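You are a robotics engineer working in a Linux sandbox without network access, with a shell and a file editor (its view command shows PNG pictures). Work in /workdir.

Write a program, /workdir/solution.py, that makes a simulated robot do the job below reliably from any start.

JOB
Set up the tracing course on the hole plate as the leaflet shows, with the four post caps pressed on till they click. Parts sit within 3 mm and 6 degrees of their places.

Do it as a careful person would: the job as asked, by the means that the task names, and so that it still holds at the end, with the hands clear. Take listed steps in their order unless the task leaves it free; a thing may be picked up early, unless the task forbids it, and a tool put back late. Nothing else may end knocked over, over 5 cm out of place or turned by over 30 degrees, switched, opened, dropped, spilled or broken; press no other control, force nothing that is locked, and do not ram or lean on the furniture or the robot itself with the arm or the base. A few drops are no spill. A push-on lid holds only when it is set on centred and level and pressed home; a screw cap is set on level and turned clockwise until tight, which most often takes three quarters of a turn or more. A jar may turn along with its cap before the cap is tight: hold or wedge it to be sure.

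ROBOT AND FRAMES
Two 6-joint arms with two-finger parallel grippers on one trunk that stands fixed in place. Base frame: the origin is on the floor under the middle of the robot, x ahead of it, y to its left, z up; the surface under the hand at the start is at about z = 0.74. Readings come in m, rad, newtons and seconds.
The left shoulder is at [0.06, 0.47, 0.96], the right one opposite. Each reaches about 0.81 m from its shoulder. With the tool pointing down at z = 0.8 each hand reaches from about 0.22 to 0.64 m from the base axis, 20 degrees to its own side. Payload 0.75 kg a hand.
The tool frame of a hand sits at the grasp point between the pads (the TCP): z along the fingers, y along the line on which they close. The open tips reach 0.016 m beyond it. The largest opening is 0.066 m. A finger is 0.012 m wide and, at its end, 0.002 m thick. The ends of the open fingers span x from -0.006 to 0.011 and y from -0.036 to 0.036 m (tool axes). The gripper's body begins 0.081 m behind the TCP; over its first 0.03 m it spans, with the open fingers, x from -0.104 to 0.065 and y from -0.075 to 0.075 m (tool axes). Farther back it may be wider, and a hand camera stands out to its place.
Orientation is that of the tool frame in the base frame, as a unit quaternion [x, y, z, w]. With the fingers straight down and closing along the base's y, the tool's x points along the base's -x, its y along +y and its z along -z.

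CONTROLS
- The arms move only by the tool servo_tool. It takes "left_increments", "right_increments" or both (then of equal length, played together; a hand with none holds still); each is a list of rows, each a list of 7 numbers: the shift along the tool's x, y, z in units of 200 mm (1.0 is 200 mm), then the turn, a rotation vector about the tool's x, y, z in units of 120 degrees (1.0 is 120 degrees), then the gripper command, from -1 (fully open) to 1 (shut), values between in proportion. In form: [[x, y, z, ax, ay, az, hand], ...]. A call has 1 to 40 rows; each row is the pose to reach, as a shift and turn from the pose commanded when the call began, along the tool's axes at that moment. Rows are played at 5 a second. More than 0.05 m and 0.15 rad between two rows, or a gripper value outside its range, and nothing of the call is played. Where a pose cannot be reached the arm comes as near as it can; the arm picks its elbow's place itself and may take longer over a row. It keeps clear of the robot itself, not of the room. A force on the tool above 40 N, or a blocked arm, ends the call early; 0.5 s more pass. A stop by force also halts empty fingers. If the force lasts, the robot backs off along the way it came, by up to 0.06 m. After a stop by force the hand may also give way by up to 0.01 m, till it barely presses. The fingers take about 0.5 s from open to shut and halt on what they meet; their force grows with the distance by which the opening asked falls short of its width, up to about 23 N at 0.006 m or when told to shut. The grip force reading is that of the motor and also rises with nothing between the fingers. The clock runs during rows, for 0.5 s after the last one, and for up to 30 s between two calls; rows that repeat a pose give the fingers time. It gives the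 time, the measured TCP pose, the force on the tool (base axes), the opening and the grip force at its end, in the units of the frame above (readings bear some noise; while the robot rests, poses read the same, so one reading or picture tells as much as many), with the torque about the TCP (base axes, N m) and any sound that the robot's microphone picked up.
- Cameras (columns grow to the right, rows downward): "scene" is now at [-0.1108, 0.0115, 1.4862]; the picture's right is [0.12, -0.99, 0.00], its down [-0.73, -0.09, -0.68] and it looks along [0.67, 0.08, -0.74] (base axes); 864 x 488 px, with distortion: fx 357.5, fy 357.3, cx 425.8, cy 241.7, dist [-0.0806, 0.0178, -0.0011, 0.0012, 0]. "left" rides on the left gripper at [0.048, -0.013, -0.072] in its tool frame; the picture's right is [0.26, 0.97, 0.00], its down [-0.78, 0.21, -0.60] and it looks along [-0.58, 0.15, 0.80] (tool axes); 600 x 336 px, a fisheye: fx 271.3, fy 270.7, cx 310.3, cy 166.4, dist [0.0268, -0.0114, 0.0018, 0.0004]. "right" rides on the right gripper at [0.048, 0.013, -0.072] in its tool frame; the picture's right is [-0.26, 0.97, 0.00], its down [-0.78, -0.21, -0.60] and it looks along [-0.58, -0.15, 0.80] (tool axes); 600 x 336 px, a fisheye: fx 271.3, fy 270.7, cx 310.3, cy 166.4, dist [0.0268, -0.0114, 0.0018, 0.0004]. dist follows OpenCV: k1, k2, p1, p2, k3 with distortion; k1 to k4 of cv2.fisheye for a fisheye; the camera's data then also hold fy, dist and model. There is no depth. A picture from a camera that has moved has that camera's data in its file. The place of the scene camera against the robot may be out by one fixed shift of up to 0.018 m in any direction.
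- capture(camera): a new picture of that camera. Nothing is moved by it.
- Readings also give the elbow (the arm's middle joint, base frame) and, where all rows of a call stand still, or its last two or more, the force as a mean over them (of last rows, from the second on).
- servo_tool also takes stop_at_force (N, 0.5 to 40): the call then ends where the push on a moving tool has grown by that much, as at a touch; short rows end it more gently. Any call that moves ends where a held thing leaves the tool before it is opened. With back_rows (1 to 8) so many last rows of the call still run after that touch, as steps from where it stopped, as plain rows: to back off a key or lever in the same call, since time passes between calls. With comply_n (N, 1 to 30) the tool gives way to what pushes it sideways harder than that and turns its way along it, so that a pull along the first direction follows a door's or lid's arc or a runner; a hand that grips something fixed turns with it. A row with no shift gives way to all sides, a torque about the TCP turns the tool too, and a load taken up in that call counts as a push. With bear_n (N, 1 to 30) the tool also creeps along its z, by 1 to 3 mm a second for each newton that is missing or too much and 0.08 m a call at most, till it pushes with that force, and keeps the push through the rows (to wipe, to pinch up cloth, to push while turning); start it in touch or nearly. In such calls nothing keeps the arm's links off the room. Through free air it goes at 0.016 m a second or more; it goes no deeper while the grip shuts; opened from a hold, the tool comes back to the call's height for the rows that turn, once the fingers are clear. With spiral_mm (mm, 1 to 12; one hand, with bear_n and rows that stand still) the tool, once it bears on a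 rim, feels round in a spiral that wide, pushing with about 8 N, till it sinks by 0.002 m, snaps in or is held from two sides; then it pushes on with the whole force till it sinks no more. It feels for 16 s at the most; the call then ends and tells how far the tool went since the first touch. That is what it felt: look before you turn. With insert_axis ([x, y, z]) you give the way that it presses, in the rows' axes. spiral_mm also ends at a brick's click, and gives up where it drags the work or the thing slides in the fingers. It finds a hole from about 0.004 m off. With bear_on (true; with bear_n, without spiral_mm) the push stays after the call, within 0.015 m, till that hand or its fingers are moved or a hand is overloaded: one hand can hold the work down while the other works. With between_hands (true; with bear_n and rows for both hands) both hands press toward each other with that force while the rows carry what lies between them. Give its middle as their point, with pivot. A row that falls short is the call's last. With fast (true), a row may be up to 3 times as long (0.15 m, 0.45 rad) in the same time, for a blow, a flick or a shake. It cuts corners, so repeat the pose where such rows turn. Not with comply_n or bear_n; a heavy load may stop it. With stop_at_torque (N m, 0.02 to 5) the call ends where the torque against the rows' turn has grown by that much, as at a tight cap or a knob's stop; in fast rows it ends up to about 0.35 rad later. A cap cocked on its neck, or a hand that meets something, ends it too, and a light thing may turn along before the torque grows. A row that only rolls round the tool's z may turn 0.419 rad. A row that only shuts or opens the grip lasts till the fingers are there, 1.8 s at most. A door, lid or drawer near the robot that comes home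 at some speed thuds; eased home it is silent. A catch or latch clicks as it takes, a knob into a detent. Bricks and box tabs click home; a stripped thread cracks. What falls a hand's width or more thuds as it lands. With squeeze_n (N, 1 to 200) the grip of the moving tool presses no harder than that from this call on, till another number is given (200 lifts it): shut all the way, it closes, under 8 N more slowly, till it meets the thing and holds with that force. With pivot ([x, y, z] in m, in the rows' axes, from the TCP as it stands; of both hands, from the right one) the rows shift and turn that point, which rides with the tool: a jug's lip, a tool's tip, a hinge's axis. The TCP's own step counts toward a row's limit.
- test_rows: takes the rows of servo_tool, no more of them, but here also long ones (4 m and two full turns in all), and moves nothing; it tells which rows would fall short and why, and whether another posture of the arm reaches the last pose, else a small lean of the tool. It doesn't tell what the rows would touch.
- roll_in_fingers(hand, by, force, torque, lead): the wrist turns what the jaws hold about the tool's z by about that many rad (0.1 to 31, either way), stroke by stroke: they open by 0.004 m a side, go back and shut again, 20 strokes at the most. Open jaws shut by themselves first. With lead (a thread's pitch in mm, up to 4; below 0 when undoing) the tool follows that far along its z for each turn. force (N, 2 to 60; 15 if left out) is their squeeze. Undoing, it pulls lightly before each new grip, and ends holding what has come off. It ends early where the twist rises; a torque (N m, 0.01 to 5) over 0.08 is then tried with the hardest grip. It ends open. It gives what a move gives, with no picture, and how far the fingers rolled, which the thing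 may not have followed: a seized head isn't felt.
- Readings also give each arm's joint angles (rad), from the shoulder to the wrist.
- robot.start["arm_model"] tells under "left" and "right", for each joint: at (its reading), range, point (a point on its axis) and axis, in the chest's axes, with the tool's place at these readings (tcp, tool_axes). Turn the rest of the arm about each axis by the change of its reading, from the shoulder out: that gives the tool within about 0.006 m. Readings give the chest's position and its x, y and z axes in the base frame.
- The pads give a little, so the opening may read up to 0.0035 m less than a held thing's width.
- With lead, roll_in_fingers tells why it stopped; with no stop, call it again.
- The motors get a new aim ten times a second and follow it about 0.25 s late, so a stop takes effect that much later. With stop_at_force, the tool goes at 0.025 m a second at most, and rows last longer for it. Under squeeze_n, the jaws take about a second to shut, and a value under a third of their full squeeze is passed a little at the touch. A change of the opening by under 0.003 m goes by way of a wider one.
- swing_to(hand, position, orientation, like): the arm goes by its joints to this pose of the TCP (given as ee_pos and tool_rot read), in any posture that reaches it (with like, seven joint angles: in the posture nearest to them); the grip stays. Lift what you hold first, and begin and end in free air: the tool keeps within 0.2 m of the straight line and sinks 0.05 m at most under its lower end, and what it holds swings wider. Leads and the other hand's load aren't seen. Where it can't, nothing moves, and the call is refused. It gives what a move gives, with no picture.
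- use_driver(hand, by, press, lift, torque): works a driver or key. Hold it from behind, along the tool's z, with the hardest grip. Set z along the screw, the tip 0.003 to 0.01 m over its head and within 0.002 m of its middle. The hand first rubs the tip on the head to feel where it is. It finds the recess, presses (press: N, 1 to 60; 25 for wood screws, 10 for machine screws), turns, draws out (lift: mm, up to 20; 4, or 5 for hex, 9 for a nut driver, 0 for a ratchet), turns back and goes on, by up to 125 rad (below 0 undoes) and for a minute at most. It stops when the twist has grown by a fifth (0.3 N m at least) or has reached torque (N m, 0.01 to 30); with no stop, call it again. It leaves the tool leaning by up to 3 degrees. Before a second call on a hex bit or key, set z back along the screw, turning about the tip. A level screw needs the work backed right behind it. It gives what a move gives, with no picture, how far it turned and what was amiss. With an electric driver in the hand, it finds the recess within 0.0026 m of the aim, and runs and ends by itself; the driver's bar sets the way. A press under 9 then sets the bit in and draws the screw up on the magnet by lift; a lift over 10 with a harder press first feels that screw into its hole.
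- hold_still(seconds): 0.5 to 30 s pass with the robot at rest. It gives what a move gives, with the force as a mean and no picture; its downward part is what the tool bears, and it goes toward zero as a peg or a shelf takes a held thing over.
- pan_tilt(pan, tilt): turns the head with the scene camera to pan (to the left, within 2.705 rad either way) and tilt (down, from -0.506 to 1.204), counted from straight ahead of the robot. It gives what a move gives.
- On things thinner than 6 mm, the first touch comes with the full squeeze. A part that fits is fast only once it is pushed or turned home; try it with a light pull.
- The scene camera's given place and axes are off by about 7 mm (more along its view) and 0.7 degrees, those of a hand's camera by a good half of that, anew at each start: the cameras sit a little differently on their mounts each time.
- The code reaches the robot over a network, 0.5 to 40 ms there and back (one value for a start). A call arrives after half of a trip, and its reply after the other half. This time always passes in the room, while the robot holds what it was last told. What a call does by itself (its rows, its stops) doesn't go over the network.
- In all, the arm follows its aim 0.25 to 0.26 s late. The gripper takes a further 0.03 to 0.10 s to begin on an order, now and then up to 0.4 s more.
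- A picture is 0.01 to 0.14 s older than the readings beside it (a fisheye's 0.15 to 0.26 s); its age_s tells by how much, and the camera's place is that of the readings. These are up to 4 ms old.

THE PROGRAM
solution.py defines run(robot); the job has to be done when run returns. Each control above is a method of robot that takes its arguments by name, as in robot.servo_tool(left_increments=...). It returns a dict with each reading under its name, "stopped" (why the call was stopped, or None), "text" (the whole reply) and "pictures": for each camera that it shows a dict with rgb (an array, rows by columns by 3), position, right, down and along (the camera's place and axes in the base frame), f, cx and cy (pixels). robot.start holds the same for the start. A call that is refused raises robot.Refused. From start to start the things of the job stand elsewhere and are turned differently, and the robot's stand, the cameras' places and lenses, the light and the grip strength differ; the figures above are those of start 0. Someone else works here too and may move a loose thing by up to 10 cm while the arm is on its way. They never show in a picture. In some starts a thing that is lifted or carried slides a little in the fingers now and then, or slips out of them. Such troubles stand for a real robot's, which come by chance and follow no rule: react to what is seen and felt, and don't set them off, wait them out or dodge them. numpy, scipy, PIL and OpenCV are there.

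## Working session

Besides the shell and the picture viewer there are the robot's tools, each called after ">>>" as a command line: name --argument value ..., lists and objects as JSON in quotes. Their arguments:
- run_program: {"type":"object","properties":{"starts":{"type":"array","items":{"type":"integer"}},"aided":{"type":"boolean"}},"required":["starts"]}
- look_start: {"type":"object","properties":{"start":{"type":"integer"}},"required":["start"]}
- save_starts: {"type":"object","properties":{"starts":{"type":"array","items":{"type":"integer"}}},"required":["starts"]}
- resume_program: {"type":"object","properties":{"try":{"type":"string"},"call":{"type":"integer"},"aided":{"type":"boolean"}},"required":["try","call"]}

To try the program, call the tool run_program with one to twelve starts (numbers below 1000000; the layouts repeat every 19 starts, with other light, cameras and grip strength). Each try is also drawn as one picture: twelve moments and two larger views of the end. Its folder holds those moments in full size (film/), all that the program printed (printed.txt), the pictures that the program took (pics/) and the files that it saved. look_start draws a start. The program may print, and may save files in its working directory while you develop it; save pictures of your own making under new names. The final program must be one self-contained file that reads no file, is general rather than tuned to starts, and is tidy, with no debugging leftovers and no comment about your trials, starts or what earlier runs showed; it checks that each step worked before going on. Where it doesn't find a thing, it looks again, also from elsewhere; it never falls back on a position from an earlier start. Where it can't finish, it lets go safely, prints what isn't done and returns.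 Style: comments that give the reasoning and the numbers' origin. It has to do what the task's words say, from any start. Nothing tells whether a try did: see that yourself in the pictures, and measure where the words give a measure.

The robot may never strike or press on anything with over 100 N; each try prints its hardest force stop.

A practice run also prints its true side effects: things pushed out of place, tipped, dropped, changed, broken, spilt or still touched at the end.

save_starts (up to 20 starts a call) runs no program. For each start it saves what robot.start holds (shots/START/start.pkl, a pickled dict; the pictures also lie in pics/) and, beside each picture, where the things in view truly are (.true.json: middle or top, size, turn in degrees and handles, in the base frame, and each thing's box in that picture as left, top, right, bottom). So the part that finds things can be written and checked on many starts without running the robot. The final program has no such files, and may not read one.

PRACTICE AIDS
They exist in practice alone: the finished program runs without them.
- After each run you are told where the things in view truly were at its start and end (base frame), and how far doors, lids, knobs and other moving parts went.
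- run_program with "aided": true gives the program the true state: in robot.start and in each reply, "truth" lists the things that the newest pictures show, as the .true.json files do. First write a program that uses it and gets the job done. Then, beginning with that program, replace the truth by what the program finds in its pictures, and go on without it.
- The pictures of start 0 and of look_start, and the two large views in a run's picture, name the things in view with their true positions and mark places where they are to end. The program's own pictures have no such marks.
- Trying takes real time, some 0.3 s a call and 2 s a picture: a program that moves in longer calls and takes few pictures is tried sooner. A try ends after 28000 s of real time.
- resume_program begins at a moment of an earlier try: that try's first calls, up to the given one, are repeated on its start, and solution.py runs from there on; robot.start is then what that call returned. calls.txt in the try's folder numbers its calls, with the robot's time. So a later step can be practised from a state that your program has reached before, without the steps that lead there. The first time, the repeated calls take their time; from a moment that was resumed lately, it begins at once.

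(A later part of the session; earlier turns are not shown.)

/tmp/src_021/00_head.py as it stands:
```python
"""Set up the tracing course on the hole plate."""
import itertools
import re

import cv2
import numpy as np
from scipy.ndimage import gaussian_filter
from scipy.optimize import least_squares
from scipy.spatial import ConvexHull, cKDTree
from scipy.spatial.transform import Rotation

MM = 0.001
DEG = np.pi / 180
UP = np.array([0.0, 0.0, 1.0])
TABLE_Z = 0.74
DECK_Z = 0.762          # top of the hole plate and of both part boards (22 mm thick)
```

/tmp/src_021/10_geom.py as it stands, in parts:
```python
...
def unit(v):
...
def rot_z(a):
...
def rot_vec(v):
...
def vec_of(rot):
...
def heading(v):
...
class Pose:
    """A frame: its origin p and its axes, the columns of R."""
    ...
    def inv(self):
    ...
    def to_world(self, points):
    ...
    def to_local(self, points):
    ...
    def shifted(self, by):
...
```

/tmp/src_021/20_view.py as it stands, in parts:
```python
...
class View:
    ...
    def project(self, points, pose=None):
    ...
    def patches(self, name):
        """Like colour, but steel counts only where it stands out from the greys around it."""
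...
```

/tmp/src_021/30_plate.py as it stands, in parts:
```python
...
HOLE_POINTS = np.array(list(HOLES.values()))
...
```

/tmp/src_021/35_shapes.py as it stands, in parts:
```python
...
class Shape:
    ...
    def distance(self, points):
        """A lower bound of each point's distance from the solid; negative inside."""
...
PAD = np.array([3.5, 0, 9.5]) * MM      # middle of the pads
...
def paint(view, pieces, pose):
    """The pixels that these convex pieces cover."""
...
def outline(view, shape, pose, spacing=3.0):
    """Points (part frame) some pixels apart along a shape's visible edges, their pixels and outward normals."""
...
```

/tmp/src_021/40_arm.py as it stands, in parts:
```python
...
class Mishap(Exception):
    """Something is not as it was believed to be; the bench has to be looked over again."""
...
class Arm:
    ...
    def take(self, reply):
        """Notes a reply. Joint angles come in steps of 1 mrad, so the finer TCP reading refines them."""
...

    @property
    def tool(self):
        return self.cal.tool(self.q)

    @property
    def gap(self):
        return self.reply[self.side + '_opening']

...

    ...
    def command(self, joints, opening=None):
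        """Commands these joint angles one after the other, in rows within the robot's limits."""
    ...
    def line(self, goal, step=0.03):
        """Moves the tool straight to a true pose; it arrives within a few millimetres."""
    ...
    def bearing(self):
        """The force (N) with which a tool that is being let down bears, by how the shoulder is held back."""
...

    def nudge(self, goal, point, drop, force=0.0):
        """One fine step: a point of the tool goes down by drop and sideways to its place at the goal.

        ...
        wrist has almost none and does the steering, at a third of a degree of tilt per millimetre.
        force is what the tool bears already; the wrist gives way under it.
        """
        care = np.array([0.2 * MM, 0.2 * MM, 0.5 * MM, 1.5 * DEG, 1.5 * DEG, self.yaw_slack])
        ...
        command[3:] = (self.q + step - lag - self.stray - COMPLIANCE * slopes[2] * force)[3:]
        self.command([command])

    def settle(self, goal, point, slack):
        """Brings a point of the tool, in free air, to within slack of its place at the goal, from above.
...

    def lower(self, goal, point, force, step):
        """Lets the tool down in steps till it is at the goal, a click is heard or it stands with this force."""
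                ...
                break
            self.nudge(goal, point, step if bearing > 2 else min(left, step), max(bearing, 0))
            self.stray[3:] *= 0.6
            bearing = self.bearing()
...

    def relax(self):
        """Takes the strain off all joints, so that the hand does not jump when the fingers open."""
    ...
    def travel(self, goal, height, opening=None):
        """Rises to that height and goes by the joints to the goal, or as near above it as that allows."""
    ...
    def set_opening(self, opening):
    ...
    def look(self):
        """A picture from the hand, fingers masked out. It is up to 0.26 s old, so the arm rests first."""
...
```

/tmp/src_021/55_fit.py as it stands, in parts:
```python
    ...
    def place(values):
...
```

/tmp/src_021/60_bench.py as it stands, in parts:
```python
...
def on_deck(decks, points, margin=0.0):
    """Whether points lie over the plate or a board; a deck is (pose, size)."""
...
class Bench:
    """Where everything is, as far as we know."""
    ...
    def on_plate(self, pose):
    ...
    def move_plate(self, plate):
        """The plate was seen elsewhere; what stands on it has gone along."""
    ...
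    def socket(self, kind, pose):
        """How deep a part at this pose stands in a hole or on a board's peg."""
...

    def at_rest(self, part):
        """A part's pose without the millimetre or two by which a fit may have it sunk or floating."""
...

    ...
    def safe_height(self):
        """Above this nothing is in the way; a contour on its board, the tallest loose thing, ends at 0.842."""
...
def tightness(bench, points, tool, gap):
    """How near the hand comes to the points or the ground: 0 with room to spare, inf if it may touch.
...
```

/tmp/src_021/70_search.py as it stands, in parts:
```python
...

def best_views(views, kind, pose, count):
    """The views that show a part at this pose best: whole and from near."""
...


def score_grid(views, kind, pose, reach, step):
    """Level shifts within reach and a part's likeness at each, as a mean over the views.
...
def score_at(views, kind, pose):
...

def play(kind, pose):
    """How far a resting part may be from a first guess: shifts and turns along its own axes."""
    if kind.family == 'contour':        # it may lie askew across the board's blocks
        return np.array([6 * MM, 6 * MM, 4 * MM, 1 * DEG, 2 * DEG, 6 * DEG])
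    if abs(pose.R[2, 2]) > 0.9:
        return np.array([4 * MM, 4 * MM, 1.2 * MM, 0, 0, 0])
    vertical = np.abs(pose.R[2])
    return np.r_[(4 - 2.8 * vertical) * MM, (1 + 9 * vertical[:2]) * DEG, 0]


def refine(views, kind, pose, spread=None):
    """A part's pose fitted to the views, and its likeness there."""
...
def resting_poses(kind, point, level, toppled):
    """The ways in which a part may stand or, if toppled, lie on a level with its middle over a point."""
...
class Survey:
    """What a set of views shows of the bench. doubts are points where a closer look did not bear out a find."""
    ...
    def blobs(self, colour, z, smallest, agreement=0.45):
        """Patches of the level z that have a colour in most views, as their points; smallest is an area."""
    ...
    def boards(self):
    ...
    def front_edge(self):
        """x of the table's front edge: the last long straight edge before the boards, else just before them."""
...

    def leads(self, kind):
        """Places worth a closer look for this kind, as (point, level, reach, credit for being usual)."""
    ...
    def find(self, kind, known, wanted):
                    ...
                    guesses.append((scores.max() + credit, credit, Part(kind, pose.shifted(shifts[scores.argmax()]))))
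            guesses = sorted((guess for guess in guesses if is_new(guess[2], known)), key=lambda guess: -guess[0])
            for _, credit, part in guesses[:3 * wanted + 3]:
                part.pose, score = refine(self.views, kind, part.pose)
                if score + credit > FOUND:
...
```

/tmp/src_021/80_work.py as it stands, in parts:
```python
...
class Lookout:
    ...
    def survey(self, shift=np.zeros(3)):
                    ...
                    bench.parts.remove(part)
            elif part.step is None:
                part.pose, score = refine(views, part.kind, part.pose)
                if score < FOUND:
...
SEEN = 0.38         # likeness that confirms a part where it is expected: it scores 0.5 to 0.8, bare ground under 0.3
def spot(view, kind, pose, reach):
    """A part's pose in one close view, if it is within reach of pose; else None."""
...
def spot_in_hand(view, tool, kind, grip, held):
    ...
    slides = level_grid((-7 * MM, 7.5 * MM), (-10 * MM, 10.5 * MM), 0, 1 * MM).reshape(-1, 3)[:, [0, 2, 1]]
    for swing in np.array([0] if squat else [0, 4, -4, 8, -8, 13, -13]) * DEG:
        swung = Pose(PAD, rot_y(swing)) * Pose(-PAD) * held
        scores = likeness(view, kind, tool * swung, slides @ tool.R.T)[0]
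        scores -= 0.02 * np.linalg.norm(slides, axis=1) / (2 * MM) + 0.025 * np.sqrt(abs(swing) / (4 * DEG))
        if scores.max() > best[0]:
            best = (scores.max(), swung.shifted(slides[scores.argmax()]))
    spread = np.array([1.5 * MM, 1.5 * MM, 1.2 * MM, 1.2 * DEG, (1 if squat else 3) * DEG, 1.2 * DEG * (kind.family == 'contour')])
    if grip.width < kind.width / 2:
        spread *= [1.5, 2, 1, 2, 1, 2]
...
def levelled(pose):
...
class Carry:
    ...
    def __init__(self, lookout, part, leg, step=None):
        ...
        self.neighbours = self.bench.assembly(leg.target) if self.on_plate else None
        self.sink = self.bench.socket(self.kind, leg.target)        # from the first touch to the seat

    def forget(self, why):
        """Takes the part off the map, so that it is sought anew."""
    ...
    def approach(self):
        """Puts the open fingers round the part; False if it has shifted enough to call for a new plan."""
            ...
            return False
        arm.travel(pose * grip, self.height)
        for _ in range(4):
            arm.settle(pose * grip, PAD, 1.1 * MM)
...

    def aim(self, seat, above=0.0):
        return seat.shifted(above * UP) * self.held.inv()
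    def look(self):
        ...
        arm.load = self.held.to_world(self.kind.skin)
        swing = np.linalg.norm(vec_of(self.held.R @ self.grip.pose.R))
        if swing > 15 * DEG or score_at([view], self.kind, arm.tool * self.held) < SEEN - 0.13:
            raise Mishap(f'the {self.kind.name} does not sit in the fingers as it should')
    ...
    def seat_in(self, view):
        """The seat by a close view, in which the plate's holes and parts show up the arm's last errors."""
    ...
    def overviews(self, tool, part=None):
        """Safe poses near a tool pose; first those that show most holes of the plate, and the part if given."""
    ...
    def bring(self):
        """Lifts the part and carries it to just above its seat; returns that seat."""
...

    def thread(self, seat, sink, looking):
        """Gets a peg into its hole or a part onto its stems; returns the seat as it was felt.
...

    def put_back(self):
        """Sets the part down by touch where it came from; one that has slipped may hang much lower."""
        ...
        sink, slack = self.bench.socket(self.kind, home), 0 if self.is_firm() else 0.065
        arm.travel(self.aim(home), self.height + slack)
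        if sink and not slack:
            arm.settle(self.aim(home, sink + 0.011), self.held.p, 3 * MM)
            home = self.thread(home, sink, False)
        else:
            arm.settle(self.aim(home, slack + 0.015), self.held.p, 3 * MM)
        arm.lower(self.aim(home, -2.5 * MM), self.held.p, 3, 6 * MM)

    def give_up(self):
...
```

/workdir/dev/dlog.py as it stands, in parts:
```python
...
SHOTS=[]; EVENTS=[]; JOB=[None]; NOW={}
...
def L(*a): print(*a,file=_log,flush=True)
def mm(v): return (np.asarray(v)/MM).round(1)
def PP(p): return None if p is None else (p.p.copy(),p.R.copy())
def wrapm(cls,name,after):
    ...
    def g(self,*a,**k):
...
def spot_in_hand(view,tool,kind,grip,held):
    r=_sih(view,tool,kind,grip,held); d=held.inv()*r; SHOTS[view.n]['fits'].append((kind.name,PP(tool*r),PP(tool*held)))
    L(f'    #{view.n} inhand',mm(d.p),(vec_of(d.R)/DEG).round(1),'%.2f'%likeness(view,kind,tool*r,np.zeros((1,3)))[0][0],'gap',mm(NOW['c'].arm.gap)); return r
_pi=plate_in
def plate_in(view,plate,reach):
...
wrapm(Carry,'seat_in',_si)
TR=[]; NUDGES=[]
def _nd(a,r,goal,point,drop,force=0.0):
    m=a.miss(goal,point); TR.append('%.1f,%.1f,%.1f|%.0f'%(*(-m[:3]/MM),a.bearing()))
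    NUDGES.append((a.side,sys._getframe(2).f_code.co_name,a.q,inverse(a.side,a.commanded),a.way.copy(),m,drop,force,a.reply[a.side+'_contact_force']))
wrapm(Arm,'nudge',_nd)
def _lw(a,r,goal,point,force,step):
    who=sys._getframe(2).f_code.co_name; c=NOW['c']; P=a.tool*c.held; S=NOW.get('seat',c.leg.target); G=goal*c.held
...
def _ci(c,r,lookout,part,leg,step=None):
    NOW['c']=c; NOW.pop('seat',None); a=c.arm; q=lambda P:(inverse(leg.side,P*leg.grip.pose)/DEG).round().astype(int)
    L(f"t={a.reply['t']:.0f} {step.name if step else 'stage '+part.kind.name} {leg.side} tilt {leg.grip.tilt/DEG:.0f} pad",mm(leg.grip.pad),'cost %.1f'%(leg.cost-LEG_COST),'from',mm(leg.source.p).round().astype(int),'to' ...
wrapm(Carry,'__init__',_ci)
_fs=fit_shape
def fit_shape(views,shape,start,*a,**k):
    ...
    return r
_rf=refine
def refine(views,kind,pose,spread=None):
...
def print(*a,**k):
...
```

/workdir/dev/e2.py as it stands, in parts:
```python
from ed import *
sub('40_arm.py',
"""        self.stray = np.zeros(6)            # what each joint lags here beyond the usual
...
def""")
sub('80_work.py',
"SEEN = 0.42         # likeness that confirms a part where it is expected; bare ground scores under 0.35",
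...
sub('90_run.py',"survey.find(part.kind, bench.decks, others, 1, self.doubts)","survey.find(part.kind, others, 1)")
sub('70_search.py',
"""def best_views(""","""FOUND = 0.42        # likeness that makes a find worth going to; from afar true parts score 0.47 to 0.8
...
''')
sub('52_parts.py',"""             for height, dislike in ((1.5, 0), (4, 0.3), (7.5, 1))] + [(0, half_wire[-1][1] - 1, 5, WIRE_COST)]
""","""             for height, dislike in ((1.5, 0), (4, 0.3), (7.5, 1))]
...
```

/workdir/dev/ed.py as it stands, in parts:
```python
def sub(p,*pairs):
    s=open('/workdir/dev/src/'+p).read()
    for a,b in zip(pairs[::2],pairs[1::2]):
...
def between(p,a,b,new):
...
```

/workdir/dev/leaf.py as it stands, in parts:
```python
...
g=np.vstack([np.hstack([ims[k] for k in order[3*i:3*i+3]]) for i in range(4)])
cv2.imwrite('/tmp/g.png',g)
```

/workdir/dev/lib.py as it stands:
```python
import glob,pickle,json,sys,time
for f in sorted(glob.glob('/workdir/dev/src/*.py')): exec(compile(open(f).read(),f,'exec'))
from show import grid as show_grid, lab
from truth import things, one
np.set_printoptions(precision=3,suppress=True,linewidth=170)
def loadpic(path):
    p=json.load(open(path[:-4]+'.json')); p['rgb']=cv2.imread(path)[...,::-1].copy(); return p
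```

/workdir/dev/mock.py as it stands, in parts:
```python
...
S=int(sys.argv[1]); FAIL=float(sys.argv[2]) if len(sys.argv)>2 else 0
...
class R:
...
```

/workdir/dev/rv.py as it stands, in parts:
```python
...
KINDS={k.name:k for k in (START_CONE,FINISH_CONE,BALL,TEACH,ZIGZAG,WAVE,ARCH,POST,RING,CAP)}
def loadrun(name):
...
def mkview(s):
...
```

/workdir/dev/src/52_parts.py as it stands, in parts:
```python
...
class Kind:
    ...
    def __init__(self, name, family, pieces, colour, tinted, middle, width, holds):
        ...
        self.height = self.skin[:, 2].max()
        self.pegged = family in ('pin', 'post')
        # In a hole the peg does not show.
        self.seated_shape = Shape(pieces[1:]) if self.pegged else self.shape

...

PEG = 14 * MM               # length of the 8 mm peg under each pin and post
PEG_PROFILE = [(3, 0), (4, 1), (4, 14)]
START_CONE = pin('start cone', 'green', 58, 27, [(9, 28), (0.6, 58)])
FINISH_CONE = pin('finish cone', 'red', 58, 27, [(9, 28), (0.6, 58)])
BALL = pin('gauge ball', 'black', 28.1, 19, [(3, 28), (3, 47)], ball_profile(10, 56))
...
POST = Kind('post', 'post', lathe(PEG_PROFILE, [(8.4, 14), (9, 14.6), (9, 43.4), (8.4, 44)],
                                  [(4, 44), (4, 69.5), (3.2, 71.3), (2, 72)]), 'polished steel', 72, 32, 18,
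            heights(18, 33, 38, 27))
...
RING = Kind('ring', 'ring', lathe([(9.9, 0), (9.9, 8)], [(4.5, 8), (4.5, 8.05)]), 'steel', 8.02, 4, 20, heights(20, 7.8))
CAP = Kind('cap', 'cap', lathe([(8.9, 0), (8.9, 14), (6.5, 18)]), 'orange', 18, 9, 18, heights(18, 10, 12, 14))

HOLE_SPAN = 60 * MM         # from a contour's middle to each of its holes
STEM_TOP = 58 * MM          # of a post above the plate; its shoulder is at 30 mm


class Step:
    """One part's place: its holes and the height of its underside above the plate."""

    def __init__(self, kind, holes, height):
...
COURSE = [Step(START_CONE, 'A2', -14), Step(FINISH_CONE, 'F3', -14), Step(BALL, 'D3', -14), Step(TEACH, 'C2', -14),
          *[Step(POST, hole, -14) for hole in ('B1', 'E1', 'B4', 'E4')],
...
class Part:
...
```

```bash
cd /workdir/dev; cat > /tmp/e3.py <<'E'
import sys; sys.path.append('/workdir/dev')
from ed import *
between('70_search.py','def play(','def refine(','''def play(kind, pose):
    """How far a resting part may be from a first guess: shifts and turns along its own axes."""
    vertical = np.abs(pose.R[2])
    if kind.family == 'contour':        # it may lie askew across the board's blocks
        return np.r_[(6 - 2 * vertical) * MM, ([1, 2, 1] + 5 * vertical) * DEG]
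    if vertical[2] > 0.9:
        return np.array([4 * MM, 4 * MM, 1.2 * MM, 0, 0, 0])
    return np.r_[(4 - 2.8 * vertical) * MM, (1 + 9 * vertical[:2]) * DEG, 0]


''')
sub('70_search.py','''    if kind.family == 'contour':
        lift = 4 * MM if level == DECK_Z else 0     # halfway between the board and its 8 mm blocks
        return [] if toppled else [Pose([x, y, level + lift], rot_z(yaw)) for yaw in np.arange(0, 180, 7.5) * DEG]
''','''    if kind.family == 'contour' and toppled:        # on the bar's upper edge and the wire's top: 9 degrees past level
        return [Pose([x, y, level + 0.012], rot_z(yaw) @ rot_vec([99 * DEG, 0, 0])) for yaw in np.arange(0, 360, 7.5) * DEG]
    if kind.family == 'contour':
        lift = 4 * MM if level == DECK_Z else 0     # halfway between the board and its 8 mm blocks
        return [Pose([x, y, level + lift], rot_z(yaw)) for yaw in np.arange(0, 180, 7.5) * DEG]
''')
between('70_search.py','    def leads(','            guesses = sorted(','''    def patches(self, kind):
        """Patches of a kind's colour and size, as (middle, level under it, how far from it the part may be)."""
        decks, is_bar = self.bench.decks, kind.family == 'contour'
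        for level, z in ((TABLE_Z, 0.745 if is_bar else 0.752), (DECK_Z, 0.771)):
            for points in self.blobs(kind.colour, z, (22 * MM if is_bar else 10 * MM) ** 2):
                middle, size, _ = cv2.minAreaRect(np.float32(points[:, :2]))
                middle = np.array([*middle, z]) if is_bar else points.mean(axis=0)
                if (0.05 < max(size) < 0.18 if is_bar else max(size) < 0.085) and (
                        on_deck(decks, middle, 0.01) if level == DECK_Z else not on_deck(decks, middle, -0.005)):
                    # A bar may be partly hidden, and a tall part's patch trails away from the camera.
                    slack = (0.142 - min(max(size), 0.142)) / 2 if is_bar else 0.3 * max(max(size) - 0.02, 0)
                    yield middle, level, 0.008 + slack

    def leads(self, kind, toppled):
        """Poses worth a closer look, as (poses about one point, reach, credit for being usual)."""
        bench = self.bench
        leads = [(resting_poses(kind, point, level, toppled), reach, -0.15 * (point[0] < bench.front))
                 for point, level, reach in self.patches(kind)]
        if toppled:         # a post does not stand out from the plate, so all of that is searched
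            return leads + [(resting_poses(kind, hole, DECK_Z, True), 0.02, 0)
                            for hole in bench.plate.to_world(HOLE_POINTS) if kind is POST]
        # Steel has no colour that gives it away, so its places on the boards are looked at in any case.
        homes = {POST: [(81, y, -14) for y in (-75, -25, 25, 75)], RING: [(-88, y, 0) for y in (-35, 35)]}.get(kind, [])
        leads += [([Pose(board.to_world(np.array(home) * MM))], 0.008 if kind is POST else 0.02, 0.08)
                  for board in bench.boards for home in homes]
        if kind.pegged:
            return leads + [([Pose(hole - PEG * UP)], 2 * MM, 0.12) for hole in self.filled]
        return leads + [([bench.place(step).shifted(rise * MM * UP) for rise in (0, 4, 8, 12)], 2 * MM, 0)
                        for step in COURSE if step.kind is kind]

    def find(self, kind, known, wanted):
        """Up to wanted parts of this kind apart from the known ones."""
        found = []

        def is_new(part, others):
            return all(other.kind.shape.distance(other.pose.to_local([part.middle]))[0] > 3 * MM for other in others)

        for toppled in (False, True):
            guesses = []
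            for poses, reach, credit in self.leads(kind, toppled):
                views = best_views(self.views, kind, poses[0], 3) if poses else []
                for pose in poses if views else []:
                    shifts, scores = score_grid(views, kind, pose, reach, max(2 * MM, reach / 12))
                    guesses.append((scores.max() + credit, credit, Part(kind, pose.shifted(shifts[scores.argmax()]))))
''')
sub('52_parts.py','''        self.pegged = family in ('pin', 'post')
''','''        self.pegged = family in ('pin', 'post')
        self.ends = np.outer([-1, 1] if family == 'contour' else [0], [HOLE_SPAN, 0, 0])    # its peg or holes
''','''PEG = 14 * MM               # length of the 8 mm peg under each pin and post
''','''PEG = 14 * MM               # length of the 8 mm peg under each pin and post
HOLE_SPAN = 60 * MM         # from a contour's middle to each of its holes
STEM_TOP = 58 * MM          # of a post above the plate; its shoulder is at 30 mm
''','''
HOLE_SPAN = 60 * MM         # from a contour's middle to each of its holes
STEM_TOP = 58 * MM          # of a post above the plate; its shoulder is at 30 mm


class Step''','''

class Step''')
E
python3 /tmp/e3.py; cat > t_sv3.py <<'E'
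from rv import *
for name in sys.argv[1:]:
    name,ev,kn=name.split(':'); d=loadrun(name); e=d['events'][int(ev)]; t0=time.time()
    views=[mkview(s) for s in d['shots'][e['n']-16:e['n']]]
    b=Bench(Pose(*e['plate'])); sv=Survey(views,b,[]); b.boards=sv.boards(); b.front=sv.front_edge()
    kind=[k for k in KINDS.values() if k.name.startswith(kn)][0]
    b.parts=[Part(KINDS[p[0]],Pose(*p[1])) for p in e['parts'] if p[2] is not None or p[0]!=kind.name]
    lacking=sum(s.kind is kind for s in COURSE)-sum(p.kind is kind for p in b.parts)
    F=sv.find(kind,b.parts,lacking)
    print(name,ev,'%.0fs'%(time.time()-t0),lacking,[((p.middle/MM).round(),p.pose.R[2].round(2),round(refine(views,kind,p.pose)[1],2)) for p in F],flush=True)
    if F:
        ims=[]
        for v in best_views(views,kind,F[0].pose,3):
            im=np.clip(v.rgb[...,::-1],0,255).astype(np.uint8); im=cv2.resize(im,None,fx=3,fy=3,interpolation=cv2.INTER_CUBIC)
            for p in outline(v,kind.shape,F[0].pose,2)[1]: cv2.circle(im,tuple(((p+.5)*3-.5).round().astype(int).tolist()),1,(255,0,255),-1)
            c=(v.project(F[0].middle)*3).astype(int); im=np.pad(im,((300,300),(300,300),(0,0))); ims.append(im[c[1]+100:c[1]+500,c[0]+50:c[0]+550])
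        show_grid(ims,3); import shutil; shutil.copy('/tmp/g.png',f'/tmp/g_{name[-2:]}.png')
E
python3 t_sv3.py 021_start21:1:post 021_start21:2:post 021_start36:1:post 021_start36:2:post 021_start34:-1:wave 021_start34:-2:wave 021_start32:-1:ring
```

```text
021_start21 1 31s 1 []
021_start21 2 28s 1 []
021_start36 1 31s 1 [(array([ 413., -139.,  771.]), array([-1., -0.,  0.]), np.float64(0.45))]
021_start36 2 31s 1 [(array([ 414., -137.,  771.]), array([-1., -0.,  0.]), np.float64(0.48))]
021_start34 -1 9s 1 [(array([497., -44., 772.]), array([ 0.  ,  0.99, -0.16]), np.float64(0.65))]
021_start34 -2 10s 1 [(array([497., -44., 773.]), array([ 0.  ,  0.99, -0.16]), np.float64(0.49))]
021_start32 -1 4s 1 []
```

```bash
cd /workdir/dev; python3 - <<'E'
from rv import *
d=loadrun('021_start32')
for e in d['events']: print(e['n'],[(p[0][:4],(p[1][0]/MM).round().astype(int).tolist(),p[2]) for p in e['parts'] if p[0]=='ring'])
a=cv2.imread('/tmp/g_36.png'); b=cv2.imread('/tmp/g_34.png'); w=min(a.shape[1],b.shape[1]); cv2.imwrite('/tmp/g.png',np.r_[a[:,:w],b[:,:w]])
e=d['events'][-1]; views=[mkview(s) for s in d['shots'][e['n']-16:e['n']]]; b=Bench(Pose(*e['plate']))
for st in COURSE:
    if st.kind is RING:
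        P=b.place(st); print(st.name,P.p,[round(score_at([v],RING,P),2) for v in best_views(views,RING,P,3)],refine(views,RING,P)[1])
E
ls ../runs/021_start21/film | tail -3
```

```text
32 [('ring', [284, 263, 762], None), ('ring', [288, 195, 762], None)]
119 [('ring', [510, -127, 800], 12)]
135 [('ring', [510, -126, 800], 12)]
151 [('ring', [510, -126, 800], 12)]
167 [('ring', [510, -127, 800], 12), ('ring', [285, 262, 762], None)]
184 [('ring', [509, -127, 800], 12)]
200 [('ring', [510, -126, 800], 12)]
ring at E1 [ 0.39  -0.135  0.8  ] [np.float64(0.56), np.float64(0.35), np.float64(0.51)] 0.4829559325239774
ring at E4 [ 0.51  -0.126  0.8  ] [np.float64(0.54), np.float64(0.45), np.float64(0.35)] 0.48229727891593543
09_778s.png
10_909s.png
11_1013s.png
```

View /tmp/g.png

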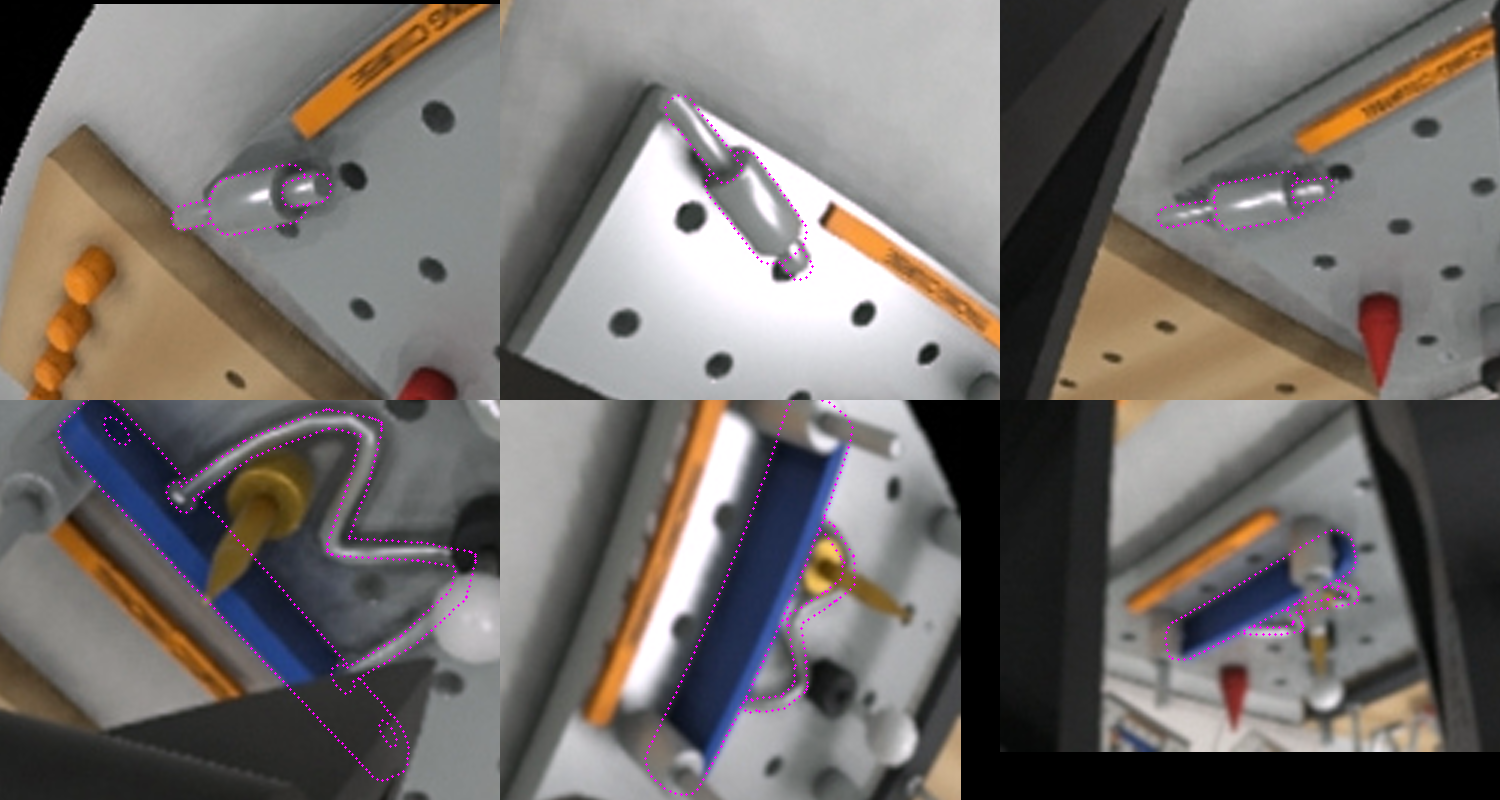

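```bash
cd /workdir/dev; cat > /tmp/e4.py <<'E'
import sys; sys.path.append('/workdir/dev')
from ed import *
sub('70_search.py','''            return all(other.kind.shape.distance(other.pose.to_local([part.middle]))[0] > 3 * MM for other in others)
''','''            if self.bench.on_stems(kind, part.pose):
                others = [other for other in others if other.kind is kind]
            return all(other.kind.shape.distance(other.pose.to_local([part.middle]))[0] > 3 * MM for other in others)
''')
sub('60_bench.py','''    def at_rest(self, part):''','''    def on_stems(self, kind, pose):
        return not kind.pegged and self.on_plate(pose) and self.socket(kind, pose) > 0

    def at_rest(self, part):''')
sub('80_work.py','''            elif part.step is None:
''','''            elif part.step is None and not bench.on_stems(part.kind, part.pose):
''')
E
python3 /tmp/e4.py; python3 t_sv3.py 021_start32:-1:ring; python3 - <<'E'
from rv import *
d=loadrun('021_start21'); e=d['events'][1]; views=[mkview(s) for s in d['shots'][e['n']-16:e['n']]]
P=Pose(*e['plate']); vs=sorted(views,key=lambda v:np.linalg.norm(v.pose.p+[0.08,0,0]-P.p))[:4]
show_grid([np.clip(v.rgb[...,::-1],0,255).astype(np.uint8) for v in vs],2)
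E
```

```text
021_start32 -1 5s 1 [(array([ 389., -136.,  805.]), array([0., 0., 1.]), np.float64(0.49))]
```

View /tmp/g.png

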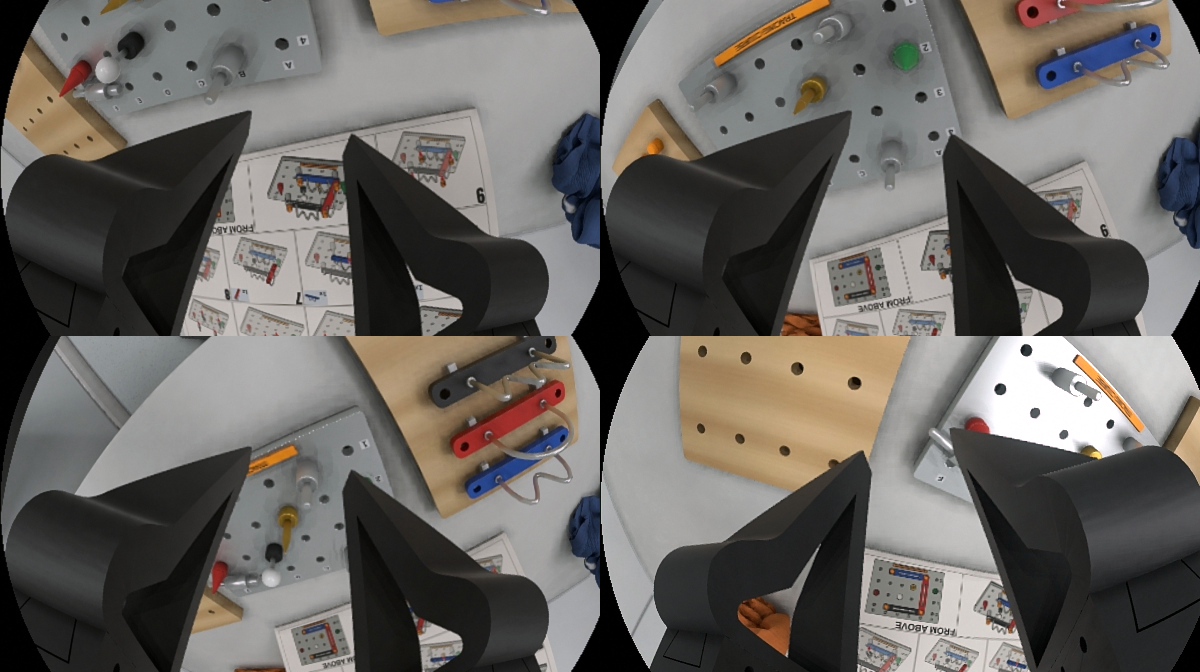

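```bash
cd /workdir/dev; cat > /tmp/e5.py <<'E'
import sys; sys.path.append('/workdir/dev')
from ed import *
sub('00_head.py','import itertools\n','import copy\nimport itertools\n')
sub('70_search.py','''        for toppled in (False, True):
            guesses = []
''','''        for toppled in (False, True):
            # What lies low may be half hidden by the parts that stand round it.
            guesses, clear = [], [masked(view, known if toppled else []) for view in self.views]
''','views = best_views(self.views, kind, poses[0], 3) if poses else []','views = best_views(clear, kind, poses[0], 3) if poses else []',
'part.pose, score = refine(self.views, kind, part.pose)','part.pose, score = refine(clear, kind, part.pose)',
'''def best_views(''','''def masked(view, parts):
    """The view with these parts left out."""
    view = copy.copy(view)
    for part in parts:
        view.free = view.free * (1 - paint(view, shape_at(part.kind, part.pose).pieces, part.pose))
    return view


def best_views(''')

sub('40_arm.py','def nudge(self, goal, point, drop, force=0.0):','def nudge(self, goal, point, drop, force=0.0, stir=0.0):',
'''        force is what the tool bears already; the wrist gives way under it.
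''','''        force is what the tool bears already; the wrist gives way under it. With stir, the wrist
        circles the point that far on the way, which shakes a hole's rim off the tip of a stem.
''',
'''        self.command([command])

    def settle''','''        share = np.linspace(0, 1, 25 if stir else 2)[1:, None]
        rows = command - step * (1 - share)
        # Three turns of 1.6 s, slow enough for motors that are 0.25 s late. Where the fingers lean,
        # a swing that way would also go up and down, so it is cut short.
        turns = np.exp(6j * np.pi * share) * stir * np.minimum(6 * np.minimum(share, 1 - share), 1)
        axes = self.tool.R
        circle = turns.real * axes[:, 1] + turns.imag * axes[:, 0] / (1 + 5 * abs(axes[2, 0]))
        rows[:, 3:] += circle[:, :2] @ np.linalg.pinv(slopes[[0, 1, 5], 3:])[:, :2].T
        self.command(rows)

    def settle''',
'def lower(self, goal, point, force, step):','def lower(self, goal, point, force, step, stir=0.0):',
'''            self.nudge(goal, point, step if bearing > 2 else min(left, step), max(bearing, 0))
''','''            self.nudge(goal, point, step if bearing > 2 else min(left, step), max(bearing, 0), stir * (bearing > 2.5))
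''')

between('80_work.py','    def thread(','    def put_back(','''    def ends(self, seat):
        """Where the held part's peg or holes are, in the seat's frame."""
        return (seat.inv() * self.arm.tool * self.held).to_world(self.kind.ends)

    def feel_in(self, seat, sink):
        """Lets the part down from just above its hole or stems; True if it gets a good way in."""
        arm = self.arm
        if self.kind.family != 'contour':
            arm.lower(self.aim(seat, sink - 6 * MM), self.held.p, 4, 5 * MM, self.stir)
            return arm.clicked or self.ends(seat)[0, 2] < sink - 3 * MM
        # A bar with one end on a tip swings in the fingers under 2 N, too little to feel, and from
        # 5 degrees on it binds on the other stem. So it goes down in small steps, watched by the camera.
        top, held_up = self.ends(seat)[:, 2].max(), False
        for _ in range(14):
            arm.nudge(self.aim(seat), self.held.p, 2.2 * MM, max(arm.bearing(), 0) * held_up, self.stir * held_up)
            self.look()
            heights = self.ends(seat)[:, 2]
            if heights.max() < sink - 5 * MM:
                return True
            if np.ptp(heights) > 8 * MM or arm.bearing() > 7:
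                break
            top, held_up = heights.max(), top - 0.8 * MM < heights.max() < sink + 3 * MM
        return False

    def press(self, seat):
        """Lowers the part till it rests; True if that is on its seat. Heights are known to about 2 mm."""
        self.arm.lower(self.aim(seat, -2.5 * MM), self.held.p, 4, 6 * MM)
        if self.kind.family == 'contour':
            self.look()
        return self.arm.clicked or self.ends(seat)[:, 2].max() < 4.5 * MM

    def unbind(self):
        """Raises the low end of a bar that is askew on a stem; a straight pull would draw the post out."""
        pose = self.arm.tool * self.held
        skew = np.ptp(pose.to_world(self.kind.ends)[:, 2])
        if is_upright(pose) and skew > 3 * MM:
            self.arm.line(self.aim(levelled(pose), skew / 2), 2 * MM)

    def thread(self, seat, sink, looking):
        """Gets a peg home in its hole or a part home on its stems; returns the seat as it was felt.

        The plate slides under a few newtons, so the part is never dragged over it: it is let down
        gently, and if it does not sink in it is lifted and tried at the likeliest place that is left.
        The chamfers catch a miss of about 1.5 mm, and the seat is mostly known that well.
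        """
        arm, span = self.arm, np.arange(-15, 16) * 0.4 * MM
        # The errors that the seat may have: along x, along y, and a twist that moves a bar's ends apart in y.
        x, y, twist = np.meshgrid(span, span, span if self.kind.family == 'contour' else [0], indexing='ij')
        chance = (1 + (x ** 2 + y ** 2 + 2 * twist ** 2) / (2.8 * MM) ** 2) ** -4
        for _ in range(12):
            best = np.unravel_index(gaussian_filter(chance, 2).argmax(), chance.shape)
            trial = seat * Pose([x[best], y[best], 0], rot_z(twist[best] / HOLE_SPAN))
            arm.settle(self.aim(trial, sink + 4 * MM), self.held.p, 1.3 * MM)
            if self.feel_in(trial, sink):
                felt = levelled(arm.tool * self.held)
                felt.p[2] = seat.p[2]
                if self.press(felt):
                    return felt
            for end, got in zip(self.kind.ends[:, 0], self.ends(seat)):
                miss = np.hypot(x + end - got[0], y + twist * end / HOLE_SPAN - got[1])
                catches = 0.05 + 0.85 * np.exp(-(miss / (1.6 * MM)) ** 4)
                is_in = got[2] < min(sink - 3 * MM, self.ends(seat)[:, 2].max() - 3 * MM)
                chance *= catches if is_in else 1 - catches
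            self.unbind()
            arm.line(self.aim(trial, sink + 0.012), 6 * MM)
            view = self.look()
            seat = self.seat_in(view) if looking else seat
            if self.swing > 6 * DEG and tightness(self.bench, self.bench.points(self.part), self.aim(seat), arm.gap) == np.inf:
                break
        raise Mishap(f'the {self.kind.name} does not go in')

    def click(self, seat):
        """Presses a cap on till it is heard to snap; that takes about 5 N if it is centred."""
        self.arm.lower(self.aim(seat, -8 * MM), self.held.p, 20, 4 * MM, self.stir)
        if self.arm.clicked:
            self.part.pose, self.part.step = self.bench.place(self.step), self.step

    def let_go(self, opening):
        arm = self.arm
        if arm.opening == 0:
            arm.relax()
            arm.set_opening(opening)
        arm.load, self.held = arm.load[:0], None
        entry = self.grip.entry(arm.tool)
        arm.line(entry, 0.01)
        arm.line(entry.shifted(0.015 * UP), 0.01)

    def inspect(self, tool):
        """Looks at the part that was put down from this pose of the tool; True if it is on its seat."""
        arm, kind, bench = self.arm, self.kind, self.bench
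        arm.travel(self.overviews(tool, self.part)[0], bench.safe_height())
        view = arm.look()
        if self.on_plate:
            bench.move_plate(plate_in(view, bench.plate, 0.015) or bench.plate)
        seat = self.seat_in(view)
        if not self.sink:
            pose = spot(view, kind, seat, 8 * MM)
            self.part.pose = pose or seat
            return pose is not None
        # In a hole or on stems it can only be too high. The camera tells a rise of 4 mm, though not by much.
        rises = np.arange(-2 * MM, self.sink + 4 * MM, 1 * MM)
        scores = np.array([score_at([view], kind, seat.shifted(rise * UP)) for rise in rises]) - 0.05 * (rises > 3.5 * MM)
        rise = rises[scores.argmax()] * (rises[scores.argmax()] > 3.5 * MM)
        self.part.pose = (bench.plate * self.local).shifted(rise * UP)
        return scores.max() > SEEN - 0.05 and rise == 0

    def run(self):
        if not self.approach():
            return
        self.take()
        part, seat = self.part, self.leg.target
        off = part.pose.p - seat.p
        if self.step and is_upright(part.pose) and np.hypot(*off[:2]) < 3 * MM and off[2] < self.sink - 3 * MM:
            # It is in already and only has to be pressed home; a pull on a cap would draw out its post.
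            seat = levelled(part.pose.shifted(-off[2] * UP))
            self.press(seat)
        elif self.sink:
            seat = self.thread(self.bring(), self.sink, True)
        else:
            seat = self.bring()
            self.arm.settle(self.aim(seat, 5 * MM), self.held.p, 1.5 * MM)
            self.press(seat)
        self.aloft, part.pose = False, seat
        if self.kind is CAP and self.step:
            self.click(seat)
        tool = self.arm.tool
        self.let_go(self.leg.openings[1])
        seated = self.inspect(tool)
        if self.step and (part.step if self.kind is CAP else seated):
            part.pose, part.step = self.bench.place(self.step), self.step
        elif self.step or not seated:
            raise Mishap(f'the {self.kind.name} is not home')

''')
sub('80_work.py','''        swing = np.linalg.norm(vec_of(self.held.R @ self.grip.pose.R))
        if swing > 15 * DEG or''','''        if self.swing > 18 * DEG or''',
'''    def aim(self, seat, above=0.0):''','''    @property
    def swing(self):
        """How far the part is turned in the fingers from the planned grip."""
        return np.linalg.norm(vec_of(self.held.R @ self.grip.pose.R))

    def aim(self, seat, above=0.0):''',
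'''        self.sink = self.bench.socket(self.kind, leg.target)        # from the first touch to the seat
''','''        self.sink = self.bench.socket(self.kind, leg.target)        # from the first touch to the seat
        self.stir = 0 if self.kind.pegged else 2.2 * MM             # a peg that is stirred would drag the plate
''',
'''        arm.travel(pose * grip, self.height)
        for _ in range(4):''','''        arm.travel(self.grip.entry(pose * grip), self.height)
        if self.grip.on_wire:
            arm.line(self.grip.entry(pose * grip), 0.01)
        for _ in range(4):''',
'''        arm.travel(self.aim(home), self.height + slack)
        if sink and not slack:
            arm.settle(self.aim(home, sink + 0.011), self.held.p, 3 * MM)
            home = self.thread(home, sink, False)
        else:
            arm.settle(self.aim(home, slack + 0.015), self.held.p, 3 * MM)
        arm.lower(self.aim(home, -2.5 * MM), self.held.p, 3, 6 * MM)
''','''        self.unbind()
        arm.travel(self.aim(home), self.height + slack)
        if sink and not slack:
            arm.settle(self.aim(home, sink + 0.011), self.held.p, 3 * MM)
            self.thread(home, sink, False)
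        else:
            arm.settle(self.aim(home, slack + 0.015), self.held.p, 3 * MM)
            arm.lower(self.aim(home, -2.5 * MM), self.held.p, 3, 6 * MM)
''',
'''        scores -= 0.02 * np.linalg.norm(slides, axis=1) / (2 * MM) + 0.025 * np.sqrt(abs(swing) / (4 * DEG))
''','''        scores -= 0.01 * lengths / MM + 0.025 * np.sqrt(abs(swing) / (4 * DEG))
''',
'''    for swing in np.array([0] if squat''','''    # A slide along the line of sight hardly shows, so it takes more to make us believe in one.
    lengths = np.linalg.norm(slides, axis=1) + np.abs(slides @ unit(PAD - tool.to_local(view.pose.p)))
    for swing in np.array([0] if squat''',
"    if grip.width < kind.width / 2:","    if grip.on_wire:")

s=open('dlog.py').read()
s=s.replace("def _nd(a,r,goal,point,drop,force=0.0):","def _nd(a,r,goal,point,drop,force=0.0,stir=0):").replace("TR.append('%.1f,%.1f,%.1f|%.0f'%(*(-m[:3]/MM),a.bearing()))","TR.append('%.1f,%.1f,%.1f|%.0f'%(*(-m[:3]/MM),a.bearing())+'~'*bool(stir)); NOW['stir']=bool(stir)")
s=s.replace("def _lw(a,r,goal,point,force,step):","def _lw(a,r,goal,point,force,step,stir=0):")
s=s.replace("""    L(f'    #{view.n} inhand',""","""    if sys._getframe(2).f_code.co_name=='feel_in':
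        c=NOW['c']; S=NOW.get('seat',c.leg.target); E=(S.inv()*tool*r).to_world(kind.ends)/MM; E[:,2]-=c.sink/MM; E[:,0]-=[-60,60]
        FE.append('%s[%.1f,%.1f,%.1f;%.1f,%.1f|%.0f]'%('~'*NOW['stir'],E[:,0].mean(),*E[:,1],*E[:,2],c.arm.bearing())); NOW['n']=view.n; return r
    L(f'    #{view.n} inhand',""")
s=s.replace("TR=[]; NUDGES=[]","""TR=[]; NUDGES=[]; FE=[]
def _fe(c,r,seat,sink):
    if FE: L('      feel',r,'#%d'%NOW['n'],'aim',mm(NOW.get('seat',c.leg.target).to_local(seat.p))[:2],'swing %.0f'%(c.swing/DEG),' '.join(FE)); FE.clear(); TR.clear()
wrapm(Carry,'feel_in',_fe)""")
s=s.replace("tilt {leg.grip.tilt/DEG:.0f} pad\"","tilt {leg.grip.tilt/DEG:.0f} turn {heading(np.cross(leg.grip.pose.R[:,1],UP))/DEG:.0f} pad\"")
i=s.index('_fs=fit_shape'); j=s.index('_rf=refine')
s=s[:i]+'''def _in(c,r,tool):
    n=len(SHOTS)-1; SHOTS[n]['fits'].append((c.kind.name,PP(NOW.get('seat',c.part.pose)),PP(c.part.pose))); L(f'    #{n} check',r,mm(c.part.pose.p-c.leg.target.p))
wrapm(Carry,'inspect',_in)
'''+s[j:]
open('dlog.py','w').write(s)
E
python3 /tmp/e5.py; python3 t_sv3.py 021_start21:1:post 021_start21:2:post 021_start36:1:post & python3 mock.py 7 0.3 2>&1 | tail -5; wait; grep -A12 "wave contour at" /tmp/log.txt | cut -c1-250 | head -30
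```

```text
Looking again: no start cone is to be seen
Looking again: no start cone is to be seen
Looking again: no start cone is to be seen
Not done: start cone at A2, finish cone at F3, gauge ball at D3, teach point at C2, post at B1, post at E1, post at B4, post at E4, zigzag contour at B4-E4, wave contour at B1-E1, arch contour at B1-B4, ring at E1, ring at E4, cap at B1, cap at E1, cap at B4, cap at E4
calls 216 t 294.5999999999999
021_start21 1 31s 1 []
021_start21 2 22s 1 []
021_start36 1 28s 1 []
```

```bash
cd /workdir/dev && wc -l src/*.py && ls
```

```text
    19 src/00_head.py
   125 src/10_geom.py
   115 src/20_view.py
   175 src/30_plate.py
   126 src/35_shapes.py
   291 src/40_arm.py
    33 src/45_calib.py
   102 src/52_parts.py
    75 src/55_fit.py
   126 src/60_bench.py
   196 src/65_plan.py
   196 src/70_search.py
   485 src/80_work.py
    84 src/90_run.py
  2148 total
base0.py
body.py
cal0.py
cal2.pkl
cal3.py
cal4.py
chk.py
col.py
con.py
devlog.py
dims.py
dlog.py
e1.py
e2.py
e3.py
e4.py
e4b.py
e5.py
e6.py
ed.py
exp_j.py
exp_k.py
fing.py
fing2.py
fing3.py
fr0.py
fr1.py
geo.py
geo2.py
kin_an.py
leaf.py
lib.py
mk.sh
mock.py
mos.py
pnp0.pkl
pnp0.py
reach.py
rv.py
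sh.py
show.py
sight2.pkl
sight6.pkl
src
st.py
stiff.py
surv.py
t_asm.py
t_board.py
t_body.py
t_c.py
t_ct.py
t_edge.py
t_find.py
t_ih.py
t_in.py
t_j.py
t_l2.py
t_l3.py
t_like.py
t_mv.py
t_n.py
t_n2.py
t_obs.py
t_plan.py
t_plate.py
t_post.py
t_s2.py
t_show.py
t_sv.py
t_sv2.py
t_sv3.py
t_w2.py
t_why.py
t_z.py
tb.py
truth.py
x0.py
x1.py
x2.py
x3.py
```

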